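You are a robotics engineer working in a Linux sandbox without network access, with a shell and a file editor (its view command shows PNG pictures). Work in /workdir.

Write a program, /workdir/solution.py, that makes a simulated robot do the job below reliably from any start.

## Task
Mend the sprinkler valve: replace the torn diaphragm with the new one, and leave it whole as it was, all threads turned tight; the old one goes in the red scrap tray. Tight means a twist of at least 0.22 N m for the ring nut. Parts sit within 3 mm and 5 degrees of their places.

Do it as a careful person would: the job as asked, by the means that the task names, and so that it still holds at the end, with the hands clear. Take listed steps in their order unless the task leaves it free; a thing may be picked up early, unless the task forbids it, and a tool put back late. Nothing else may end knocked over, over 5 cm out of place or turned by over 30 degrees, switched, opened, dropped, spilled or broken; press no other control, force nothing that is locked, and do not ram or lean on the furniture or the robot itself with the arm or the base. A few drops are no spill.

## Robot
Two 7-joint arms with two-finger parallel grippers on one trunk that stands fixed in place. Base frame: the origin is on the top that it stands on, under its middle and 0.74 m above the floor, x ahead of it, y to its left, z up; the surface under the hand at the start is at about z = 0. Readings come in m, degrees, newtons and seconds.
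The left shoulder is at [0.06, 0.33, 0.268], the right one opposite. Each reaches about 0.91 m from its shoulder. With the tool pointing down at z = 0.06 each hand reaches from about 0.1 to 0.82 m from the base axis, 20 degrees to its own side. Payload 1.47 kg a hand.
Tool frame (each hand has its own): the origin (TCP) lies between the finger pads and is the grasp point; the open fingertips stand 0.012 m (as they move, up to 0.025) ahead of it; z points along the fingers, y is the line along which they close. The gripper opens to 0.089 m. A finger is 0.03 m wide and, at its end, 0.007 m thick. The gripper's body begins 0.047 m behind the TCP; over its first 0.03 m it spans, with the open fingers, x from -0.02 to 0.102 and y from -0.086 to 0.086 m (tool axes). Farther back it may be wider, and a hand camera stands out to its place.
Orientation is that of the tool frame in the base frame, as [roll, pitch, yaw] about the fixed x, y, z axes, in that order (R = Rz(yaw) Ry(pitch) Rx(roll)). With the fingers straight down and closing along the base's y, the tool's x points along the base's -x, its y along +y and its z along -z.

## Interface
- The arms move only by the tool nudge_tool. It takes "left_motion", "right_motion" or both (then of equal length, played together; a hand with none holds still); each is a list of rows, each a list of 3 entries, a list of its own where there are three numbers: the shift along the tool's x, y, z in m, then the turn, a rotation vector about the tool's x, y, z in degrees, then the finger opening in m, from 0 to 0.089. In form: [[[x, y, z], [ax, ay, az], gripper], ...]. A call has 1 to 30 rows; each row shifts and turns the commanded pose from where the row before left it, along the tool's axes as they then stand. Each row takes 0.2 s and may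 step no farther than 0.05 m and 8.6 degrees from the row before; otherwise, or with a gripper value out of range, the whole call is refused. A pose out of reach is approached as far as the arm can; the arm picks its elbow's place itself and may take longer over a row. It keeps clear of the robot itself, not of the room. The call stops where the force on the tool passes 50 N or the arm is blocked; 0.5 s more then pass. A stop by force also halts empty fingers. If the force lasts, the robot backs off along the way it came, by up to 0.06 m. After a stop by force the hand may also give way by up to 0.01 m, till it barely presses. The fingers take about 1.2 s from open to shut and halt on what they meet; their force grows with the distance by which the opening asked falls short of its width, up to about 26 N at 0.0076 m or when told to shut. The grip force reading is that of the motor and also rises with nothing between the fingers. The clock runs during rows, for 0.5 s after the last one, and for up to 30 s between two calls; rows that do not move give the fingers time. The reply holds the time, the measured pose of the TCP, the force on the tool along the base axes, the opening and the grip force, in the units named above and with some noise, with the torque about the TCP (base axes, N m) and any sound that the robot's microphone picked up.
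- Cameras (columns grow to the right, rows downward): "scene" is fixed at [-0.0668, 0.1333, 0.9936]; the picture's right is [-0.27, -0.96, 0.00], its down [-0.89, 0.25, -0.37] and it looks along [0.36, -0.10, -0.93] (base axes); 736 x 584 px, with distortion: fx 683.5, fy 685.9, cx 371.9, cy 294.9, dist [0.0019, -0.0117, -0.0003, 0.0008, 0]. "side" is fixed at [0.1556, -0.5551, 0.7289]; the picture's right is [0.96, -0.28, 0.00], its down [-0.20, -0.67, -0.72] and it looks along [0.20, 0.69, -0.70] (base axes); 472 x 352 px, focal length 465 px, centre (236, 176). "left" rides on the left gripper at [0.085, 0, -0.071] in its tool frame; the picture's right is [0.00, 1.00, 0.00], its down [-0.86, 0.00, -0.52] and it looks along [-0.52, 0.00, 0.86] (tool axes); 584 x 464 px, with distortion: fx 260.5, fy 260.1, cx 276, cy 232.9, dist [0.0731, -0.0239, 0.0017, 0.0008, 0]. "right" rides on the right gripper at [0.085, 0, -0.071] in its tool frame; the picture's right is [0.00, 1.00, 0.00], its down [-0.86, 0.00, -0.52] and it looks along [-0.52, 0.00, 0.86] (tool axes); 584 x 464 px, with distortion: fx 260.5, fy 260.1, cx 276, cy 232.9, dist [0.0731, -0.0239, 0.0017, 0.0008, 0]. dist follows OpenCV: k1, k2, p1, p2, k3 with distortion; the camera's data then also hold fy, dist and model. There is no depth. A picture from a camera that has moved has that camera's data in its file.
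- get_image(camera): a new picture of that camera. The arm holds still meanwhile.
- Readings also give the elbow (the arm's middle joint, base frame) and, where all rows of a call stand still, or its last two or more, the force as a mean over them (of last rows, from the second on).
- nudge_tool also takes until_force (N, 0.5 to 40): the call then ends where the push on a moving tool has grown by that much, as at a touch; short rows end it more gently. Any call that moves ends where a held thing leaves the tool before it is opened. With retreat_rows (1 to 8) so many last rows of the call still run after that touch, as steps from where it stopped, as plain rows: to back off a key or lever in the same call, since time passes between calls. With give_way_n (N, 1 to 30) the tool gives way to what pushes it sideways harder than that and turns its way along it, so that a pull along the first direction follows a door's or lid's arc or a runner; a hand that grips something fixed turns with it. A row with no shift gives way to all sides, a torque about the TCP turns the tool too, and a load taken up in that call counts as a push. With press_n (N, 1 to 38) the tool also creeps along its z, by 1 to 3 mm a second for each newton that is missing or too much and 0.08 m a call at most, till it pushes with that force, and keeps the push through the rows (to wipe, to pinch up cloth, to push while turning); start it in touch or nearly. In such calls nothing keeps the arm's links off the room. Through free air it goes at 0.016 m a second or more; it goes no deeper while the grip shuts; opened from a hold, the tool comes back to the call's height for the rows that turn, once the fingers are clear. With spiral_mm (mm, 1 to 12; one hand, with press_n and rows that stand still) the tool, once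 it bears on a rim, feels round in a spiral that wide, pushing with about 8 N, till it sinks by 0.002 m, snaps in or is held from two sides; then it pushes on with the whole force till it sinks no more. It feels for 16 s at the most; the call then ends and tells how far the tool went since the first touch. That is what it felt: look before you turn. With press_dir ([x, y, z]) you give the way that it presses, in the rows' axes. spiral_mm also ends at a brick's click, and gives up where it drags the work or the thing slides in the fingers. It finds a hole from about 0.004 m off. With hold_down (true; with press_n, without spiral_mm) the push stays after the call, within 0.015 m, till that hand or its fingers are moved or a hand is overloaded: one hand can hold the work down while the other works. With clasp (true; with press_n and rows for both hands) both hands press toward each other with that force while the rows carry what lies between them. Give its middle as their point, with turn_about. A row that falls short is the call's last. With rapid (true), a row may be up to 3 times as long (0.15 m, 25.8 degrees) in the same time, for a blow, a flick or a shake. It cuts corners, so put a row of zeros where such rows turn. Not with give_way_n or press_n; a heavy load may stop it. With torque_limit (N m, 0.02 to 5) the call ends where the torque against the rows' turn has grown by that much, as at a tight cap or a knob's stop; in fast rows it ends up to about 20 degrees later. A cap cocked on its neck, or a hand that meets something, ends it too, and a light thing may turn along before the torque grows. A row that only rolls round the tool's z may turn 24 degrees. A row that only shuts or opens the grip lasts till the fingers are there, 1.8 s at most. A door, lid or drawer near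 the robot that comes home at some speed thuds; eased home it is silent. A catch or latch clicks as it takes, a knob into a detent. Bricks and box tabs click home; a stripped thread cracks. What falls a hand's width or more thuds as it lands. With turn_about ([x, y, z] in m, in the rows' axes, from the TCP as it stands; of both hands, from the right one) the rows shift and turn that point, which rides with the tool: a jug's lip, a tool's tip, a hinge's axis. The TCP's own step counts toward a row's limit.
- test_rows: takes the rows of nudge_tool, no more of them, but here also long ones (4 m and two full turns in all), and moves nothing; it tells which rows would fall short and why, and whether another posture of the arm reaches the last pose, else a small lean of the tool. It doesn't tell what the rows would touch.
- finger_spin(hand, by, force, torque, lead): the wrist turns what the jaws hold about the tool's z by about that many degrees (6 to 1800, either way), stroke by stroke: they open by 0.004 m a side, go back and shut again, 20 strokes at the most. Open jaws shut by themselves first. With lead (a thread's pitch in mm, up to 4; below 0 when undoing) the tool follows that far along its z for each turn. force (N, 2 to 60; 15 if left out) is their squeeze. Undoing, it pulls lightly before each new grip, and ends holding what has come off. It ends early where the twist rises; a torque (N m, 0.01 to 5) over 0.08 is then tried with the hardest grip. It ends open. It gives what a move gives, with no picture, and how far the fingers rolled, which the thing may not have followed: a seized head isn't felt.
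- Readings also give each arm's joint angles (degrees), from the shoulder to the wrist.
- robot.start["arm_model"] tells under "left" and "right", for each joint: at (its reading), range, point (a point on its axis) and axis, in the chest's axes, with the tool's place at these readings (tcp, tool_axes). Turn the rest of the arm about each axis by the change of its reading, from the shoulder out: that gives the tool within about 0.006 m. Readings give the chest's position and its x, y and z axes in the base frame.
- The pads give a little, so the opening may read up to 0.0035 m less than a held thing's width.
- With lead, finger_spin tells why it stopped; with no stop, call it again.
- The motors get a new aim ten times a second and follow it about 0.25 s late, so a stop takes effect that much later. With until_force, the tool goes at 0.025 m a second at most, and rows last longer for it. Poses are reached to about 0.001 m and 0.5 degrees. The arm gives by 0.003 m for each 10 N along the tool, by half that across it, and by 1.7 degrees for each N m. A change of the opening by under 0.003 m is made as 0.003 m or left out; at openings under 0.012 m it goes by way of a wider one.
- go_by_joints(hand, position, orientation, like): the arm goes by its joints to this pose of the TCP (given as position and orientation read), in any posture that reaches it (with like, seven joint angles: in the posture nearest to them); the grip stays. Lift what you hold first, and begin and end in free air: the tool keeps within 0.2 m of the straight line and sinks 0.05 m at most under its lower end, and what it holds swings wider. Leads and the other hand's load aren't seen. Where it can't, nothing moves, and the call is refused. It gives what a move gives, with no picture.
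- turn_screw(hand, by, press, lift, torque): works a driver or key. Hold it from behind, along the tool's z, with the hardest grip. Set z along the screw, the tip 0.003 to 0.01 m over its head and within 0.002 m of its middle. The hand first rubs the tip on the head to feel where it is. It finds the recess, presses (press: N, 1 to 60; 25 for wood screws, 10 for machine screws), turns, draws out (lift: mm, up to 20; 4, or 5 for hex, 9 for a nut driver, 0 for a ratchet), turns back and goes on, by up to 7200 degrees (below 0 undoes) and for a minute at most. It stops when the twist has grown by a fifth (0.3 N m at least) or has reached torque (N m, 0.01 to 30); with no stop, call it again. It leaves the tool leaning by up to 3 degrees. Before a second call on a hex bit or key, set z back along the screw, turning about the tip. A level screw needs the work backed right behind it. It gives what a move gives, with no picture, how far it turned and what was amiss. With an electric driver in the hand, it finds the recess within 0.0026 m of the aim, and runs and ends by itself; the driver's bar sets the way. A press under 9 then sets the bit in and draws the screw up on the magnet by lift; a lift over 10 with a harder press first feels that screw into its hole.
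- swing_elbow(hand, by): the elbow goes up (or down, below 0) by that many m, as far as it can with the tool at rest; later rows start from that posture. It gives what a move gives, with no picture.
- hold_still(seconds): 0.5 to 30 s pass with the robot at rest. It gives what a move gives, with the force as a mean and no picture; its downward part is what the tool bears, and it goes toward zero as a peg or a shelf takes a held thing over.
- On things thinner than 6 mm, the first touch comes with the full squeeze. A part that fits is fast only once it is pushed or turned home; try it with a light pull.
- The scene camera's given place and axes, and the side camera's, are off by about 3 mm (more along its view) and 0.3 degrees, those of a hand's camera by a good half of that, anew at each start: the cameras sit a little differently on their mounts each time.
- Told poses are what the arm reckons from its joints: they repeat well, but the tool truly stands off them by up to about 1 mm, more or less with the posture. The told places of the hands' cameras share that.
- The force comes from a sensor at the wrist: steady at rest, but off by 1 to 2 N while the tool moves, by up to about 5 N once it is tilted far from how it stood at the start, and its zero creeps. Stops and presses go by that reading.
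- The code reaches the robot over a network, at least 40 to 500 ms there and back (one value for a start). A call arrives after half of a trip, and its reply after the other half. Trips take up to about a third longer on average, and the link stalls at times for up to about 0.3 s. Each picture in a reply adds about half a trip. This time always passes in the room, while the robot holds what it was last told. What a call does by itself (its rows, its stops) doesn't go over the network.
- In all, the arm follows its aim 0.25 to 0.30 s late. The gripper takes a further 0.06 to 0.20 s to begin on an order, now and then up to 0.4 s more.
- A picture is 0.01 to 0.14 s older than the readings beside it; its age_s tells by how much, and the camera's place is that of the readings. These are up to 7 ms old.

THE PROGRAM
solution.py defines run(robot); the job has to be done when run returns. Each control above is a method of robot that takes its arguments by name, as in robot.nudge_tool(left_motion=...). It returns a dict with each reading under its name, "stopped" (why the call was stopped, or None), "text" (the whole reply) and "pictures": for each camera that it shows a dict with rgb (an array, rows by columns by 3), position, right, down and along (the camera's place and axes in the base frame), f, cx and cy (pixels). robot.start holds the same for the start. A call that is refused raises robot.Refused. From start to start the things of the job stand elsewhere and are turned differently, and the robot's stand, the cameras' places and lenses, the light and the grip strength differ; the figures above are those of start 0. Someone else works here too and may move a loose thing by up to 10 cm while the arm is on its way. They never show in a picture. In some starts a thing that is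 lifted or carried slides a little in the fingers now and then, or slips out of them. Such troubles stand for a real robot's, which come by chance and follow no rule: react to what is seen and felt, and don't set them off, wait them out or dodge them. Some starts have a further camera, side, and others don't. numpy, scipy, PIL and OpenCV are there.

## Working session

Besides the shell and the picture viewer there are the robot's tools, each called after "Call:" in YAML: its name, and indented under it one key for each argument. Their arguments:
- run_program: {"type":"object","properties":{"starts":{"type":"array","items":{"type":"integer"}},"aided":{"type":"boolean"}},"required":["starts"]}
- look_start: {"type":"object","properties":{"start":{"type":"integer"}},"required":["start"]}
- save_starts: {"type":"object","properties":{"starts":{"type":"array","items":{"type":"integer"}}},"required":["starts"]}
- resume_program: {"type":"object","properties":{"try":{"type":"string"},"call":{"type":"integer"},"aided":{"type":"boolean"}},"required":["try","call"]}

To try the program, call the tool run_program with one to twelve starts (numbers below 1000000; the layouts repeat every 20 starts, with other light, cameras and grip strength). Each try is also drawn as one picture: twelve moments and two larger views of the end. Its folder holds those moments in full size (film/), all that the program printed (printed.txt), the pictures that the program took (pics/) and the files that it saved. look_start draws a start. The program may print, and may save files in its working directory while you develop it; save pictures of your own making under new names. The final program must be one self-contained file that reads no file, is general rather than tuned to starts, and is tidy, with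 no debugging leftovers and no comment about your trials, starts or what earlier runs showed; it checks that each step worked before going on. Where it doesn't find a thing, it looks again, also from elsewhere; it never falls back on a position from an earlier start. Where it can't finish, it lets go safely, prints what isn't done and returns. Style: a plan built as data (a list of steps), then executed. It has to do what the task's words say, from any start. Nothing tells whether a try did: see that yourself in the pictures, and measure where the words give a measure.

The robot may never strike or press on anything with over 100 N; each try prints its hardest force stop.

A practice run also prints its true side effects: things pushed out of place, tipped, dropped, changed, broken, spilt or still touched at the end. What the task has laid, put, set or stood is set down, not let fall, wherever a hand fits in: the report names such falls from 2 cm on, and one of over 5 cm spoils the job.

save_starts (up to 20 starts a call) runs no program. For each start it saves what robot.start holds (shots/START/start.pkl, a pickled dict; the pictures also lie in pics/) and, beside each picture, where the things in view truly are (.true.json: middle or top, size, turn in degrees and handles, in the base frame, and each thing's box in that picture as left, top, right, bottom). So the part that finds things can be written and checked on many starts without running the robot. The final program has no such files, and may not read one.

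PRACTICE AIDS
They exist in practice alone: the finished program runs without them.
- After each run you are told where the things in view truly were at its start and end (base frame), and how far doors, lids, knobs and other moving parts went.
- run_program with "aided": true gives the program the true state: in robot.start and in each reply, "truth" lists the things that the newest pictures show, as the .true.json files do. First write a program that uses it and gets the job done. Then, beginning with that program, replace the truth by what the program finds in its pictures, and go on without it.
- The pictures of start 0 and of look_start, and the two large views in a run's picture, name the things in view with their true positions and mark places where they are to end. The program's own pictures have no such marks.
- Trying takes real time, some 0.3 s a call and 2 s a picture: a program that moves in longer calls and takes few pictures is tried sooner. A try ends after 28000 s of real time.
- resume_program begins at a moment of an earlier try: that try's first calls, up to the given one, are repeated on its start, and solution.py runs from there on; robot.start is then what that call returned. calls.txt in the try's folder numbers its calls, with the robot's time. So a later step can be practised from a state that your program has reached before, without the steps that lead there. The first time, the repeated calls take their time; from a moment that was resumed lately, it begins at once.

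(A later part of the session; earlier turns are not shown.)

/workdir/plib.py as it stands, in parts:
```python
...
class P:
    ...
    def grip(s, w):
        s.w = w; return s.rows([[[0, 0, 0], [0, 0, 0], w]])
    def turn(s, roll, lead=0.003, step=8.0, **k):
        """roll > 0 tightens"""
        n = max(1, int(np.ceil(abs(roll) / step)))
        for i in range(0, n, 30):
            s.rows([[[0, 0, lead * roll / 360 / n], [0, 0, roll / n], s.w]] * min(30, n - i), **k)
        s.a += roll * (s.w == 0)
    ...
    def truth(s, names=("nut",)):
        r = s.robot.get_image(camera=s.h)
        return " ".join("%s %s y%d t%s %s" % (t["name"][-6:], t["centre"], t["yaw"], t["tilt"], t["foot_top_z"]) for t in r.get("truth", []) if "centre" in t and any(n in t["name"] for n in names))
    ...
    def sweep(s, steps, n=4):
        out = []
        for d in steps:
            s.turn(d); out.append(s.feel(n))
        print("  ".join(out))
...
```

Call:
resume_program:
  try: "055_start248"
  call: 67
  aided: true

```text
start 248: the program ran to its end; ended at 192 s after 53 calls; force stops 0; side effects: sv bonnet is still touched; picture: runs/072_start248/film.png
truly, at the start (base frame, m): new diaphragm middle [0.231, -0.328, 0.014], turned -93.0 degrees; valve bonnet middle [0.23, 0.07, 0.107], turned -90.0 degrees; ring nut middle [0.23, 0.07, 0.082], turned -90.0 degrees; red scrap tray top [0.258, -0.146, 0.004], turned -6.0 degrees; leaflet middle [0.485, 0.102, 0.133], turned -99.0 degrees; red scrap tray middle [0.258, -0.146, 0.013], turned -6.0 degrees
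truly, at the end (base frame, m): new diaphragm middle [0.231, -0.328, 0.014], turned -93.0 degrees; valve bonnet middle [0.23, 0.07, 0.107], turned -90.0 degrees; ring nut middle [0.112, -0.137, 0.01], turned -50.0 degrees; red scrap tray top [0.258, -0.146, 0.004], turned -6.0 degrees; red scrap tray middle [0.258, -0.146, 0.013], turned -6.0 degrees; leaflet middle [0.485, 0.102, 0.133], turned -99.0 degrees
[0.2299, 0.0704, 0.1386] [-180.0, -0.2, 55.3] 0.0235 [-0.3, 0.1, 0.1] bonnet [0.23, 0.07, 0.107] y-90 t0 [0.075, 0.138]
z138.6 F[0.4, -0.3, 2.8]  z138.5 F[-0.1, 0.8, 5.5]  z138.5 F[-2.1, 2.9, 8.8]
z138.5 F[1.5, 0.5, 4.5]  z138.5 F[-0.2, 0.2, 2.9]  z138.3 F[-0.3, 0.3, 0.2]  z139.3 F[0.0, -0.1, 0.0]  z140.3 F[0.0, -0.1, -0.8]  z141.4 F[-0.1, -0.2, -1.0]  z142.3 F[0.0, 0.0, -1.0]  z143.0 F[0.2, 0.0, -0.9]  z144.9 F[0.0, 0.1, -1.1]
bonnet [0.23, 0.07, 0.113] y-90 t0 [0.081, 0.144]
z143.3 F[0.0, 0.1, -1.1]  z142.2 F[0.2, 0.2, -0.9]  z141.9 F[0.1, 0.2, -0.9]  z140.6 F[-0.1, 0.1, -0.9]  z139.4 F[0.0, 0.1, -1.1]  z138.6 F[0.0, 0.1, -1.0]  z138.5 F[0.5, -0.6, 2.4]  z138.5 F[-0.8, 0.8, 5.6]  z138.4 F[-2.1, 1.3, 7.9]
bonnet [0.23, 0.07, 0.107] y-90 t0 [0.075, 0.138]
z138.4 F[1.2, 0.1, 4.9]  z138.4 F[0.7, 0.3, 2.7]  z138.4 F[-0.1, 0.1, 0.1]  z139.2 F[0.1, 0.0, -1.0]
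```

```bash
cd /workdir
cat >> plib.py <<'E'
    def run_down(s, start):
        room = 224
        while s.a < start - 0.1:
            d = min(room, start - s.a)
            s.turn(d); room -= d
            if room < 1 or s.a > start - 0.1:
                s.back(-(224 - room)); room = 224
E
cat > body.py <<'E'
def run(robot):
    p = P(robot); p.w = 0.0
    p.grip(0.075); p.grip(0.0)
    p.run_down(800)
    p.sweep([20, 10, 10, 10, 10, 10, 10, 10, 10], 3)
    print(p.truth(("nut", "bonnet")))
    for back in (60, 120):
        p.sweep([-10] * 3 + [30 - back, back - 40] + [10] * 4, 3)
        print(p.truth(("nut", "bonnet")))
    p.sweep([10] * 6 + [-10] * 3 + [-100, 30] + [10] * 6, 3)
    print(p.truth(("nut", "bonnet")))
    p.grip(0.08)
E
cat plib.py body.py > solution.py
```

```text
(no output)
```

Call:
resume_program:
  try: "055_start248"
  call: 167
  aided: true

```text
start 248: the program ran to its end; ended at 574 s after 199 calls; force stops 0; side effects: none; picture: runs/073_start248/film.png
truly, at the start (base frame, m): new diaphragm middle [0.231, -0.328, 0.014], turned -93.0 degrees; valve bonnet middle [0.23, 0.07, 0.107], turned -90.0 degrees; ring nut middle [0.23, 0.07, 0.082], turned -90.0 degrees; red scrap tray top [0.258, -0.146, 0.004], turned -6.0 degrees; leaflet middle [0.485, 0.102, 0.133], turned -99.0 degrees; red scrap tray middle [0.258, -0.146, 0.013], turned -6.0 degrees
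truly, at the end (base frame, m): valve bonnet middle [0.23, 0.07, 0.107], turned -91.0 degrees; ring nut middle [0.23, 0.07, 0.082], turned 108.0 degrees; torn diaphragm middle [0.26, -0.146, 0.018], turned -89.0 degrees; red scrap tray top [0.258, -0.146, 0.004], turned -6.0 degrees; red scrap tray middle [0.258, -0.146, 0.013], turned -6.0 degrees; leaflet middle [0.485, 0.102, 0.133], turned -99.0 degrees
820:0.00~0.05/0.51 F2  830:0.01~0.02/0.45 F2  840:-0.01~0.02/0.03 F-0  850:0.03~0.02/0.19 F0  860:0.01~0.04/0.17 F-0  870:-0.02~0.02/0.04 F0  880:0.00~0.04/0.06 F-0  890:-0.00~0.04/0.15 F0  900:0.01~0.04/0.12 F-1
bonnet [0.23, 0.07, 0.107] y-91 t0 [0.075, 0.138] ng nut [0.23, 0.07, 0.082] y128 t0 [0.072, 0.091]
890:-0.00~0.03/0.15 F-0  880:-0.02~0.02/0.10 F-0  870:-0.05~0.00/0.09 F0  840:-0.02~0.04/0.17 F0  860:0.02~0.04/0.14 F-0  870:-0.02~0.05/0.11 F-0  880:0.00~0.04/0.15 F-0  890:-0.03~0.03/0.16 F-0  900:-0.02~0.03/0.06 F-0
bonnet [0.23, 0.07, 0.107] y-91 t0 [0.075, 0.138] ng nut [0.23, 0.07, 0.082] y128 t0 [0.072, 0.091]
890:-0.03~0.02/0.09 F-0  880:-0.02~0.02/0.05 F-0  870:-0.02~0.04/0.09 F-0  780:-0.02~0.04/0.49 F0  860:0.01~0.05/0.13 F-0  870:0.02~0.03/0.09 F-0  880:-0.06~0.00/0.09 F-0  890:-0.05~0.00/0.09 F-0  900:0.02~0.01/0.02 F0
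bonnet [0.23, 0.07, 0.107] y-91 t0 [0.075, 0.138] ng nut [0.23, 0.07, 0.082] y129 t0 [0.072, 0.091]
910:-0.06~0.00/0.09 F-0  920:-0.00~0.00/0.09 F-0  930:-0.02~0.04/0.16 F0  940:-0.03~0.02/0.22 F-0  950:0.08~0.10/0.18 F-0  960:0.30~0.07/0.17 F-0  950:-0.41~0.16/0.51 F-0  940:0.01~0.03/0.05 F-0  930:0.00~0.04/0.06 F-0  830:-0.03~0.03/0.25 F3  860:0.04~0.00/0.08 F-0  870:-0.04~0.02/0.11 F-0  880:0.02~0.02/0.12 F-1  890:0.01~0.04/0.14 F-1  900:0.01~0.04/0.09 F-0  910:0.00~0.04/0.13 F-0  920:0.01~0.01/0.10 F-0
bonnet [0.23, 0.07, 0.107] y-91 t0 [0.075, 0.138] ng nut [0.23, 0.07, 0.082] y108 t0 [0.072, 0.091]
```

```bash
cd /workdir && ls && cat plib.py && cat body.py
```

```text
__pycache__
aided1.py
base.py
body.py
build.sh
cam.py
crop.py
drive.tmpl
drive12.py
drive125.py
e19.py
e20.py
e21.py
e22.py
e23.py
e24.py
e25.py
e26.py
e27.py
e28.py
e29.py
e30.py
e31.py
e32.py
e33.py
e34.py
e35.py
e36.py
e37.py
e38.py
e39.py
ed.py
ex1.py
ex2.py
inject.py
inject2.py
inject3.py
inject4.py
inject5.py
lg.py
mend.py
mont.py
old_mend_016.py
old_mend_017.py
old_mend_018.py
old_mend_019.py
old_mend_020.py
old_mend_021.py
old_mend_023.py
old_mend_028.py
old_mend_029.py
old_mend_030.py
old_mend_033.py
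old_mend_041.py
old_mend_047.py
old_mend_053.py
old_mend_055.py
pc.py
pics
plib.py
probe.py
probe2.py
probe3.py
rp.py
runs
shim.py
shots
solution.py
start0
t1.py
t10.py
t11.py
t12.py
t13.py
t14.py
t15.py
t16.py
t17.py
t18.py
t2.py
t20.py
t3.py
t4.py
t40.py
t41.py
t42.py
t43.py
t5.py
t6.py
t7.py
t8.py
t9.py
tmp
tr.py
ts.sh
tt.sh
vis.py
import numpy as np
class P:
    def __init__(s, robot):
        s.robot = robot; st = robot.start
        s.h = min(("left", "right"), key=lambda n: st[n + "_position"][2])
        s.w = min(st[s.h + "_grip_width"], 0.089); s.a = 0.0; s.r = st
    def note(s, r):
        s.r = r
        ex = [l for l in r["text"].split("\n") if l.strip() and not l.startswith(("clock", "left", "right", "chest", "truth", "stopped: None"))]
        if ex and "truth" not in ex[0]: print("   !", str(ex)[:200])
        return r
    def rows(s, rows, **k): return s.note(s.robot.nudge_tool(**{s.h + "_motion": rows}, **k))
    def grip(s, w):
        s.w = w; return s.rows([[[0, 0, 0], [0, 0, 0], w]])
    def turn(s, roll, lead=0.003, step=8.0, **k):
        """roll > 0 tightens"""
        n = max(1, int(np.ceil(abs(roll) / step)))
        for i in range(0, n, 30):
            s.rows([[[0, 0, lead * roll / 360 / n], [0, 0, roll / n], s.w]] * min(30, n - i), **k)
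        s.a += roll * (s.w == 0)
    def back(s, roll):
        s.grip(0.075); s.turn(roll, 0.0, 22.0); s.grip(0.0)
    def shift(s, dx=0.0, dy=0.0, dz=0.0, n=1, **k): return s.rows([[[dx / n, dy / n, dz / n], [0, 0, 0], s.w]] * n, **k)
    def truth(s, names=("nut",)):
        r = s.robot.get_image(camera=s.h)
        return " ".join("%s %s y%d t%s %s" % (t["name"][-6:], t["centre"], t["yaw"], t["tilt"], t["foot_top_z"]) for t in r.get("truth", []) if "centre" in t and any(n in t["name"] for n in names))
    def feel(s, n=4):
        rs = [s.robot.hold_still(seconds=0.5) for _ in range(n)]
        t = np.array([r[s.h + "_torque"] for r in rs]); f = np.mean([r[s.h + "_wrist_force"] for r in rs], axis=0)
        return "%d:%.2f~%.2f/%.2f F%.0f" % (s.a, t[:, 2].mean(), t[:, 2].std(), np.hypot(*t[:, :2].std(axis=0)), f[2])
    def sweep(s, steps, n=4):
        out = []
        for d in steps:
            s.turn(d); out.append(s.feel(n))
        print("  ".join(out))
    def to_seat(s, done=0.0, start=864):
        """Strokes of 224 deg up to `start`, then feel through the seat."""
        room = 224 - done
        while s.a < start - 0.1:
            d = min(room, start - s.a)
            s.turn(d); room -= d
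            if room < 1 or s.a > start - 0.1:
                s.back(-(224 - room)); room = 224
        print(s.truth())
        out = []
        for i in range(17):
            s.turn(6); out.append(s.feel(3))
            if float(out[-1].split(":")[1].split("~")[0]) > 0.45: break
        print("  ".join(out)); print(s.truth(("nut", "bonnet")))
    def state(s):
        r = s.note(s.robot.hold_still(seconds=0.5)); h = s.h
        return "z%.1f F%s" % (1000 * r[h + "_position"][2], np.round(r[h + "_wrist_force"], 1).tolist())
    def push(s, dz, n, limit):
        out = []
        for i in range(n):
            s.shift(dz=dz); out.append(s.state())
            if abs(s.r[s.h + "_wrist_force"][2]) > limit: break
        print("  ".join(out))
    def run_down(s, start):
        room = 224
        while s.a < start - 0.1:
            d = min(room, start - s.a)
            s.turn(d); room -= d
            if room < 1 or s.a > start - 0.1:
                s.back(-(224 - room)); room = 224
def run(robot):
    p = P(robot); p.w = 0.0
    p.grip(0.075); p.grip(0.0)
    p.run_down(800)
    p.sweep([20, 10, 10, 10, 10, 10, 10, 10, 10], 3)
    print(p.truth(("nut", "bonnet")))
    for back in (60, 120):
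        p.sweep([-10] * 3 + [30 - back, back - 40] + [10] * 4, 3)
        print(p.truth(("nut", "bonnet")))
    p.sweep([10] * 6 + [-10] * 3 + [-100, 30] + [10] * 6, 3)
    print(p.truth(("nut", "bonnet")))
    p.grip(0.08)
```

```bash
cd /workdir && sed -n 1,520p mend.py
```

```text
"""Mend the sprinkler valve: swap the torn diaphragm for the new one and close the valve tight.

Things are found by matching the outlines of simple solids to the colours in the pictures.
The valve's axis is then felt with the fingers, which also calibrates the hand's camera.
Lengths are in metres and angles in degrees.
"""
import contextlib
import itertools
import math
from dataclasses import dataclass, field, replace
from typing import NamedTuple

import cv2
import numpy as np
from scipy.spatial.transform import Rotation

PLAN = [
    ("survey", None),
    ("centre_on_valve", None),
    ("unscrew", "ring nut"),
    ("set_aside", "ring nut"),
    ("set_aside", "bonnet"),
    ("set_aside", "spring"),
    ("scrap", "torn diaphragm"),
    ("insert", "new diaphragm"),
    ("insert", "spring"),
    ("insert", "bonnet"),
    ("screw_on", "ring nut"),
    ("withdraw", None),
]
RESTS_ON = {"spring": "new diaphragm", "bonnet": "spring", "ring nut": "bonnet"}
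ATTEMPTS = 16

UP = np.array([0.0, 0.0, 1.0])
FLAT = np.array([1.0, 1.0, 0.0])
PITCH = 0.003
MOST_TURNING = 2200                 # over twice what the nut's thread takes
TIGHT = 0.4                         # N m, well over the 0.22 that is asked
NUT_TIGHT_AT = 0.072                # height of the nut's foot when it is home
TRAY_FLOOR = 0.004
STROKES = [(-112, 112), (-135, 45), (-45, 135), (-125, 25), (-25, 125), (-70, 70), (-125, -15), (15, 125)]
RIGHTING_LEANS = (-55.0, 35.0)      # a lying part is taken at the first lean and stood up at the second
SHOULDERS = {"left": np.array([0.06, 0.33, 0.0]), "right": np.array([0.06, -0.33, 0.0])}
SHOULDER_HEIGHT = 0.268
TUCKED = [40, -35, -45, 120, -27, 97]       # the first six joints of an arm at rest with its elbow held outward


class Retry(Exception):
    """The step did not work and is to be begun again."""


class Stuck(Retry):
    """An arm has been held up."""

    def __init__(self, hand):
        super().__init__("the arm did not get where it was sent")
        self.hand = hand


class GiveUp(Exception):
    """The job cannot be finished."""


# ---------------------------------------------------------------------------------------------
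# Shapes: lists of (material, corners of a convex solid), from the foot upward.

def turn(axis, degrees):
    return Rotation.from_euler(axis, degrees, degrees=True).as_matrix()


def azimuth(direction):
    return math.degrees(math.atan2(direction[1], direction[0]))


def nearest_turn(angle, near):
    """The same angle, give or take whole turns, that lies nearest to another."""
    return near + (angle - near + 180) % 360 - 180


def drum(radius, low, high, top_radius=None):
    a = np.linspace(0, 2 * np.pi, 32, endpoint=False)
    return np.vstack([np.column_stack([r * np.cos(a), r * np.sin(a), np.full_like(a, z)])
                      for r, z in ((radius, low), (top_radius or radius, high))])


def pipe(radius, half_length):
    return drum(radius, -half_length, half_length)[:, [0, 2, 1]] + 0.037 * UP


def box(xs, ys, zs):
    return np.array([[x, y, z] for x in xs for y in ys for z in zs])


def posed(shape, place, axes=np.eye(3)):
    return [(material, corners @ axes.T + place) for material, corners in shape]


def corners_of(shape):
    return np.vstack([corners for _, corners in shape])


def diaphragm(disc, stem):
    return [(disc, drum(0.019, 0.0005, 0.004)), (stem, drum(0.0048, 0.004, 0.0245))]


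BODY = [("board", box((-0.045, 0.045), (-0.14, 0.14), (0.0, 0.012))), ("white", pipe(0.0155, 0.13)),
        ("dark", pipe(0.018, 0.05)), ("dark", drum(0.0245, 0.025, 0.081))]
FITTINGS = [("any", pipe(0.02, 0.138))] + [("any", box((-0.043, 0.043), (0.1 * end, 0.138 * end), (0.0, 0.015)))
                                           for end in (-1, 1)]
NUT = [("grey", drum(0.029, 0.001, 0.0172)), ("hole", drum(0.016, 0.0152, 0.0152))]
BONNET = [("green", drum(0.0235, 0.006, 0.009)), ("green", drum(0.016, 0.009, 0.026)),
          ("green", drum(0.016, 0.026, 0.032, 0.0115)), ("dark", drum(0.0115, 0.032, 0.0595))]
SPRING = [("coil", drum(0.008, -0.0005, 0.0245))]
TRAY = [("red", np.vstack([drum(0.011, 0.0, 0.024) + at for at in box((-0.048, 0.048), (-0.038, 0.038), (0,))]))]
VALVE_TOP = posed(NUT[:1], NUT_TIGHT_AT * UP) + posed(BONNET[1:], 0.075 * UP)
ROBOT = [("any", corners) for corners in
         [drum(0.052, 0.0, 0.06), box((-0.06, 0.067), (-0.026, 0.026), (0.08, 0.115)),
          box((-0.09, 0.015), (-0.03, 0.03), (0.1, 0.25))]
         + [drum(r, 0.0, h) + at for r, h in ((0.064, 0.02), (0.05, 0.25)) for at in SHOULDERS.values()]]


def fingertip(opening):
    """How far the fingertips stand ahead of the TCP."""
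    return 0.012 + 0.013 * math.sqrt(max(0.0, 1 - (opening / 0.089) ** 2))


def fingers(opening):
    tip, half = fingertip(opening), opening / 2
    shape = []
    for side in (-1, 1):
        end = box((-0.015, 0.015), (side * half, side * (half + 0.007)), (tip,))
        knuckle = box((-0.015, 0.015), (side * half, side * (half + 0.02)), (tip - 0.04,))
        root = box((-0.018, 0.018), (side * 0.01, side * (0.055 + 0.7 * half)), (-0.047,))
        shape += [("any", np.vstack([end, knuckle])), ("any", np.vstack([knuckle, root]))]
    return shape


def gripper_points(opening):
    """Points that fill the gripper, in the tool's axes."""
    linkage = [box((-0.022, 0.022), (0.0, side * (0.068 + 0.2 * opening)), (-0.08, -0.045)) for side in (-1, 1)]
    housing = box((-0.038, 0.038), (-0.052, 0.052), (-0.15, -0.075))
    camera = box((0.022, 0.105), (-0.02, 0.02), (-0.1, -0.053))
    blend = np.linspace([1, 0], [0, 1], 6)
    weights = np.kron(np.kron(blend, blend), blend)
    return np.vstack([weights @ corners for corners in [*linkage, housing, camera, *(c for _, c in fingers(opening))]])


class Grip(NamedTuple):
    tips: float                 # how far up a part's axis the fingertips come
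    width: float                # the part's width there
    opening: float              # how wide the fingers open around it


@dataclass(eq=False)
class Thing:
    shape: list
    colour: str                 # the material by which it is spotted
    grips: tuple = ()           # for a part of the valve: when it stands, when it lies and, if that differs, endwise
    tilts: tuple = ()           # of its axis, in the ways in which it can lie
    seat: float = 0.0           # height of its foot when it is put into the valve
    seated: bool = False
    place: np.ndarray = None    # its foot, as last known
    axes: np.ndarray = field(default_factory=lambda: np.eye(3))
    heading: float = None       # the hand's heading when it was set down
    lost: bool = True
    fallen: bool = False        # it may lie any way up, or rest on something
    endwise: bool = False       # it lies where the fingers do not fit at its sides
    misses: list = field(default_factory=list)      # where it seemed to be, but could not be taken
    doubts: int = 0             # how often it did not show between the fingers
    refusals: int = 0           # how often it did not sink into its seat

    @property
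    def lying(self):
        return bool(self.axes[2, 2] < 0.5)

    @property
    def grip(self):
        return self.grips[-1 if self.lying and self.endwise else self.lying]

    @property
    def play(self):
        """How far it can slide down in the fingers and still be held."""
        return corners_of(self.shape)[:, 2].max() + 0.004 - self.grips[0].tips

    def solids(self):
        return posed(self.shape, self.place, self.axes)

    def middle(self):
        return corners_of(self.solids()).mean(axis=0) * FLAT

    def stances(self):
        """The ways in which it may rest on the table, as (height of its foot, axes)."""
        if not self.grips:
            return [(0.0, turn("z", angle)) for angle in range(0, 180, 15)]
        stances = [(0.0, np.eye(3) if self.lying else self.axes)]
        for tilt in self.tilts if self.fallen else ():
            height = -np.min(corners_of(self.shape) @ turn("y", tilt)[2])
            angles = range(0, 360, 20) if tilt < 180 else (0,)
            stances += [(height, turn("z", angle) @ turn("y", tilt)) for angle in angles]
        return stances


def job_things():
    stem, rim = Grip(0.014, 0.0084, 0.026), Grip(0.006, 0.039, 0.058)
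    nut = Grip(0.0045, 0.0587, 0.075), Grip(0.014, 0.0587, 0.078)
    bonnet = Grip(0.0385, 0.024, 0.042), Grip(0.052, 0.024, 0.05), Grip(0.028, 0.05, 0.085)
    spring = Grip(0.0105, 0.0158, 0.032), Grip(0.016, 0.0158, 0.04), Grip(0.012, 0.0158, 0.046)
    return {
        "valve": Thing(BODY + VALVE_TOP, "green"),
        "tray": Thing(TRAY, "red"),
        "ring nut": Thing(NUT, "grey", nut, tilts=(90, 180), seat=0.080, seated=True),
        "bonnet": Thing(BONNET, "green", bonnet, tilts=(103,), seat=0.075, seated=True),
        "spring": Thing(SPRING, "coil", spring, tilts=(90,), seat=0.074, seated=True),
        "torn diaphragm": Thing(diaphragm("worn", "any"), "worn", (stem, rim), tilts=(125,), seat=0.070, seated=True),
        "new diaphragm": Thing(diaphragm("blue", "white"), "blue", (stem, rim), tilts=(125,), seat=0.070),
    }


# ---------------------------------------------------------------------------------------------
# Seeing

def ramp(value, zero, one):
    return np.clip((value - zero) / (one - zero), 0.0, 1.0)


def blur(image, sigma):
    return cv2.GaussianBlur(image, (0, 0), sigma)


def window(image, low, high):
    """The part of an image between two pixel corners, zero outside it."""
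    shift = np.float32([[1, 0, -low[0]], [0, 1, -low[1]]])
    return cv2.warpAffine(image, shift, tuple(map(int, high - low)), flags=cv2.INTER_NEAREST)


def materials(rgb, seen):
    """How much each pixel looks like each material, judged against the colour of the table's wood."""
    log = np.log(blur(np.float32(rgb), 0.7) + 6)
    tone = np.dstack([log[..., 0] - log[..., 1], log[..., 2] - log[..., 1], log.mean(axis=2)])
    sample = tone[::4, ::4][seen[::4, ::4] > 0]
    wood = np.array([0.09, -0.3, 0.0])
    for width in (0.1, 0.06, 0.04, 0.03, 0.03):
        weight = np.exp(-np.sum((sample - wood)[:, :2] ** 2, axis=1) / (2 * width ** 2)) + 1e-12
        wood = weight @ sample / weight.sum()
    red, blue, light = np.moveaxis(tone - np.float32(wood), 2, 0)
    cool, green = blue - red, -blue - red
    looks = {"blue": ramp(cool, 0.45, 1.1), "green": ramp(green, 0.05, 0.45), "red": ramp(red, 0.25, 0.65)}
    plain = 1 - np.maximum.reduce(list(looks.values()))
    pale = ramp(cool, 0.05, 0.22) * plain
    ground = blur(cv2.morphologyEx(blur(cool, 1.5), cv2.MORPH_OPEN, np.ones((41, 41))), 3)
    looks.update(board=ramp(-cool, 0.05, 0.18) * plain,
                 white=pale * ramp(light, -0.25, 0.15),
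                 dark=np.maximum(pale * ramp(light, 0.15, -0.15), plain * ramp(light, -0.6, -1.0)),
                 grey=ramp(cool, 0.03, 0.3) * plain * ramp(light, 0.3, 0.05),
                 worn=ramp(cool, 0.03, 0.18) * plain,
                 coil=ramp(cool - ground, 0.03, 0.15) * plain,
                 wood=ramp(abs(cool), 0.14, 0.08) * ramp(abs(green), 0.14, 0.08) * ramp(light, -1.0, -0.7))
    looks["ground"] = np.maximum.reduce([looks["wood"], looks["board"], looks["red"]])
    return looks


class View:
    """One picture with its camera. `shift` corrects the camera's told place."""

    def __init__(self, picture, shift=0.0, gripper=None):
        self.eye = np.array(picture["position"]) + shift
        self.axes = np.array([picture["right"], picture["down"], picture["along"]])
        self.focal = np.array([picture["f"], picture.get("fy", picture["f"])])
        self.centre = np.array([picture["cx"], picture["cy"]])
        self.dist = picture.get("dist", np.zeros(5))
        self.size = np.array(picture["rgb"].shape[1::-1])
        self.clear = np.ones(self.size[::-1], np.float32)
        if gripper:
            self.clear[int(0.9 * self.size[1]):] = 0
            self.clear *= 1 - self.covered(gripper)
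        self.seen = self.clear
        self.looks = materials(picture["rgb"], self.clear)

    def project(self, points):
        local = (points - self.eye) @ self.axes.T
        flat = np.clip(local[..., :2] / np.maximum(local[..., 2:], 1e-3), -3.0, 3.0)
        x, y = flat[..., 0], flat[..., 1]
        k1, k2, p1, p2, k3 = self.dist
        rr = np.minimum(x * x + y * y, 2.2)
        scale = 1 + rr * (k1 + rr * (k2 + rr * k3))
        bent = [x * scale + 2 * p1 * x * y + p2 * (rr + 2 * x * x), y * scale + 2 * p2 * x * y + p1 * (rr + 2 * y * y)]
        return np.stack(bent, axis=-1) * self.focal + self.centre

    def covered(self, solids):
        mask = np.zeros(self.size[::-1], np.uint8)
        for _, corners in solids:
            if np.all((corners - self.eye) @ self.axes[2] > 0):
                cv2.fillConvexPoly(mask, cv2.convexHull(np.int32(self.project(corners))), 1)
        return cv2.dilate(mask, np.ones((5, 5)))

    def ignore(self, solids):
        self.seen = self.clear * (1 - self.covered(solids))

    def sample(self, material, points):
        """How much the picture looks like the material at these points; zero where they are not seen."""
        image = np.float32(self.seen * self.looks.get(material, 1.0))
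        pixels = np.float32(self.project(points)).reshape(len(points), -1, 2)
        return cv2.remap(image, pixels, None, cv2.INTER_LINEAR).reshape(points.shape[:-1])

    def share(self, material, place, radius):
        """The share of a circle, as far as it is seen, that shows the material."""
        circle = drum(radius, 0.0, 0.0) + place
        return self.sample(material, circle).sum() / max(self.sample("any", circle).sum(), 8.0)

    def match(self, solids, reach, edge):
        """Slide the solids' outlines over the picture. Gives the best level shift and its quality, 0 to 1."""
        middle = corners_of(solids).mean(axis=0)
        pixel = self.project(middle)
        if np.any(pixel < 0) or np.any(pixel > self.size) or np.linalg.norm(middle - self.eye) < 0.07:
            return np.zeros(3), 0.0
        per_metre = (self.project(middle + 0.001 * np.eye(3)[:2]) - pixel).T / 0.001
        scale = np.abs(per_metre).sum(axis=1).max()
        sigma, slack = max(1.2, edge * scale), int(reach * scale) + 2
        pixels = self.project(corners_of(solids))
        low, high = np.int32(pixels.min(axis=0) - 3 * sigma), np.int32(pixels.max(axis=0) + 3 * sigma)
        names = sorted({material for material, _ in solids})
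        canvas = np.zeros(3 * (high - low)[::-1], np.uint8)
        to_eye = self.eye - middle
        for material, corners in sorted(solids, key=lambda solid: (solid[0] == "hole", solid[1].mean(axis=0) @ to_eye)):
            hull = cv2.convexHull(np.int32(16 * (3 * (self.project(corners) - low) + 1)))
            cv2.fillConvexPoly(canvas, hull, names.index(material) + 1, shift=4)
        seen, around = window(self.seen, low, high), window(self.seen, low - slack, high + slack)
        response, whole, shown = 0.0, 1e-9, 0.0
        for label, material in enumerate(names, 1):
            if material in self.looks:
                mask = cv2.resize(np.float32(canvas == label), seen.shape[::-1], interpolation=cv2.INTER_AREA)
                mask = blur(mask, 0.8)
                kernel = mask - blur(mask, sigma)
                whole, shown = whole + np.sum(kernel * mask), shown + np.sum(kernel * mask * seen)
                area = window(self.looks[material], low - slack, high + slack) * around
                response = response + cv2.matchTemplate(area, kernel * seen, cv2.TM_CCORR)
        row, column = np.unravel_index(np.argmax(response[1:-1, 1:-1]), (2 * slack - 1,) * 2)
        peak = response[row:row + 3, column:column + 3]
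        fine = [np.clip((c - a) / max(2 * (2 * b - a - c), 1e-9), -1, 1) for a, b, c in (peak[1], peak[:, 1])]
        shift = np.linalg.solve(per_metre, np.array([column, row]) + 1 - slack + fine)
        return np.append(shift, 0.0), float(peak[1, 1] / max(shown, 0.5 * whole))

    def fit(self, shape, place, axes=np.eye(3), reach=0.008):
        """The best match near a place, as (quality, place, axes)."""
        for reach, edge in ((reach, 0.003), (0.002, 0.0015)):
            shift, quality = self.match(posed(shape, place, axes), reach, edge)
            place = place + shift
        return quality, place, axes

    def search(self, thing, zone):
        """The good matches for a thing, as (quality, place, axes), in a zone (a mask over the table's grid)."""
        coloured = corners_of([solid for solid in thing.shape if solid[0] == thing.colour])
        hits = GRID[zone & (self.sample(thing.colour, GRID + (coloured[:, 2].mean() + 0.005) * UP) > 0.45)]
        rough = []
        for seed in np.unique(np.round(hits / 0.025), axis=0) * 0.025:
            for height, axes in thing.stances():
                place = seed - axes @ coloured.mean(axis=0) * FLAT + height * UP
                shift, quality = self.match(posed(thing.shape, place, axes), 0.018, 0.004)
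                rough.append((quality, place + shift, axes))
        found = []
        for quality, place, axes in sorted(rough, key=lambda match: -match[0]):
            rivals = [other[1] for other in found if abs(other[2][2, 2] - axes[2, 2]) < 0.5]
            if quality > 0.25 and sum(np.linalg.norm(place - other) < 0.02 for other in rivals) <= bool(place[2]):
                best = self.fit(thing.shape, place, axes)
                for angle in (8, -8, 4, -4, 2, -2) if place[2] or not thing.grips else ():
                    other = self.fit(thing.shape, best[1], turn("z", angle) @ best[2])
                    best = other if other[0] > best[0] else best
                found.append(best)
        return found


# ---------------------------------------------------------------------------------------------
# The table as a map

CELL = 0.004
GRID = np.moveaxis(np.mgrid[-0.12:0.759:CELL, -0.62:0.619:CELL, 0:1], 0, -1)[:, :, 0]


def cell(points):
    index = np.clip(np.round((points[..., :2] - GRID[0, 0, :2]) / CELL), 0, np.array(GRID.shape[:2]) - 1).astype(int)
    return index[..., 0], index[..., 1]


def disc(radius):
    return cv2.getStructuringElement(cv2.MORPH_ELLIPSE, (2 * round(radius / CELL) + 1,) * 2)


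def depth_inside(mask):
    return cv2.distanceTransform(np.uint8(mask), cv2.DIST_L2, 5) * CELL


def distance_from(place):
    return np.linalg.norm((GRID - place) * FLAT, axis=2)


def relief(solids):
    heights = np.zeros(GRID.shape[:2], np.float32)
    for _, corners in sorted(solids, key=lambda solid: solid[1][:, 2].max()):
        outline = cv2.convexHull(np.int32(np.column_stack(cell(corners)[::-1])))
        cv2.fillConvexPoly(heights, outline, float(corners[:, 2].max()) + 0.002)
    return heights


def lowest(heights, points, pose):
    """The lowest height of the TCP, over the pose's place, at which points in the tool's axes clear the heights."""
    offsets = points @ pose.axes().T
    return float(np.max(heights[cell(offsets + pose.place)] - offsets[:, 2]))


class Table:
    """Where the table has been seen bare. The rest counts as tall and steep, like the leaflet on its stand."""

    def __init__(self):
        self.bare = np.zeros(GRID.shape[:2], bool)
        self.top = self.bare

    def add(self, view, solids):
        view.ignore([])
        wood = (view.sample("wood", GRID) > 0.9) & (distance_from(view.eye) < 1.5 * view.eye[2])
        self.bare |= cv2.morphologyEx(np.uint8(wood), cv2.MORPH_OPEN, disc(0.02)) > 0
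        self.bare |= cv2.dilate(relief(solids), disc(0.012)) > 0
        joined = cv2.morphologyEx(np.uint8(self.bare), cv2.MORPH_CLOSE, disc(0.008))
        joined = cv2.morphologyEx(joined, cv2.MORPH_OPEN, disc(0.008))
        _, labels = cv2.connectedComponents(joined)
        self.top = labels == 1 + np.argmax(np.append(np.bincount(labels.ravel())[1:], 0))

    def heights(self, solids, margin):
        unknown = np.minimum(2.7 * depth_inside(np.repeat(~self.top, 3, axis=1))[:, 1::3], 0.275)
        return cv2.dilate(np.maximum(unknown, relief(solids)), disc(margin))


# ---------------------------------------------------------------------------------------------
# Moving

class Pose(NamedTuple):
    """A pose of the TCP. The heading is the way to the hand's camera; with no lean the fingers point down."""
    place: np.ndarray
    heading: float
    lean: float = 0.0

    def axes(self):
        return turn("z", self.heading) @ turn("y", self.lean) @ np.diag([1.0, -1.0, -1.0])

    def wrist(self):
        return self.place - 0.247 * self.axes()[:, 2]

    def at(self, height):
        return self._replace(place=self.place * FLAT + height * UP)

    def raised(self, rise):
        return self._replace(place=self.place + rise * UP)

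    def eased(self):
        """Without a steep lean. That is made and unmade on the spot, or the wrist may flip over on the way."""
        return self._replace(lean=0.0) if self.lean == RIGHTING_LEANS[0] else self

    def apart(self, other):
        """The way to another pose, with the turn counted as a length."""
        return np.linalg.norm(other.place - self.place) + 0.0005 * abs(other.heading - self.heading)


def between(start, end, step, swing):
    count = max(1, math.ceil(np.linalg.norm(end.place - start.place) / step),
                math.ceil((abs(end.heading - start.heading) + abs(end.lean - start.lean)) / swing))
    return [Pose(*(a + (b - a) * i / count for a, b in zip(start, end))) for i in range(1, count + 1)]


def through(start, route, step, swing):
    return [pose for a, b in zip([start] + route, route) for pose in between(a, b, step, swing)]


def hug(path, floors):
    """Give the poses of a level path the least heights that clear the floors and change by ramps."""
    run = np.cumsum([0] + [a.apart(b) for a, b in zip(path, path[1:])])
    heights = np.max(np.array(floors) - 2 * abs(run[:, None] - run), axis=1)
    return [pose.at(height) for pose, height in zip(path, heights)]


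class Hand:
    """One arm. It keeps track of the commanded pose, since the rows are steps from there."""

    def __init__(self, robot, name):
        self.robot, self.name = robot, name
        self.side = 1 if name == "left" else -1
        self.camera_shift = np.zeros(3)
        self.load = None            # the thing in the fingers
        self.load_width = None
        self.load_foot = None       # its foot and its axes, in the tool's axes
        self.load_axes = None
        self.trail = []             # the poses by which it came through free air
        self.read(robot.start)
        self.opening = min(self.width, 0.089)
        self.pose = self.aim_axes = None
        self.find_aim([Pose(self.place, self.outward(self.place) + self.side * self.joints[6])])

    def read(self, reply):
        self.place = np.array(reply[self.name + "_position"])
        self.axes = Rotation.from_euler("xyz", reply[self.name + "_orientation"], degrees=True).as_matrix()
        self.joints = reply[self.name + "_joint angles"]
        self.width = reply[self.name + "_grip_width"]
        self.force = np.array(reply[self.name + "_wrist_force"])
        return reply

    def find_aim(self, path, within=0.003):
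        """After a move that ended early: the commanded pose is where the hand stands on its path, or off it."""
        def here(pose):
            return Pose(self.place, nearest_turn(azimuth(self.axes[:, 1]) + 90, pose.heading), pose.lean)

        nearest = min(path, key=lambda pose: pose.apart(here(pose)))
        if np.linalg.norm(nearest.place - self.place) < within and abs(here(nearest).heading - nearest.heading) < 1.5:
            self.pose, self.aim_axes = nearest, nearest.axes()
        else:
            self.pose, self.aim_axes = here(nearest), self.axes

    def outward(self, place):
        """The heading at a place that leaves the wrist's last joint in the middle of its range."""
        return azimuth(place - SHOULDERS[self.name])

    def at_ease(self, pose):
        """Whether the arm is neither folded up nor stretched out at a pose."""
```

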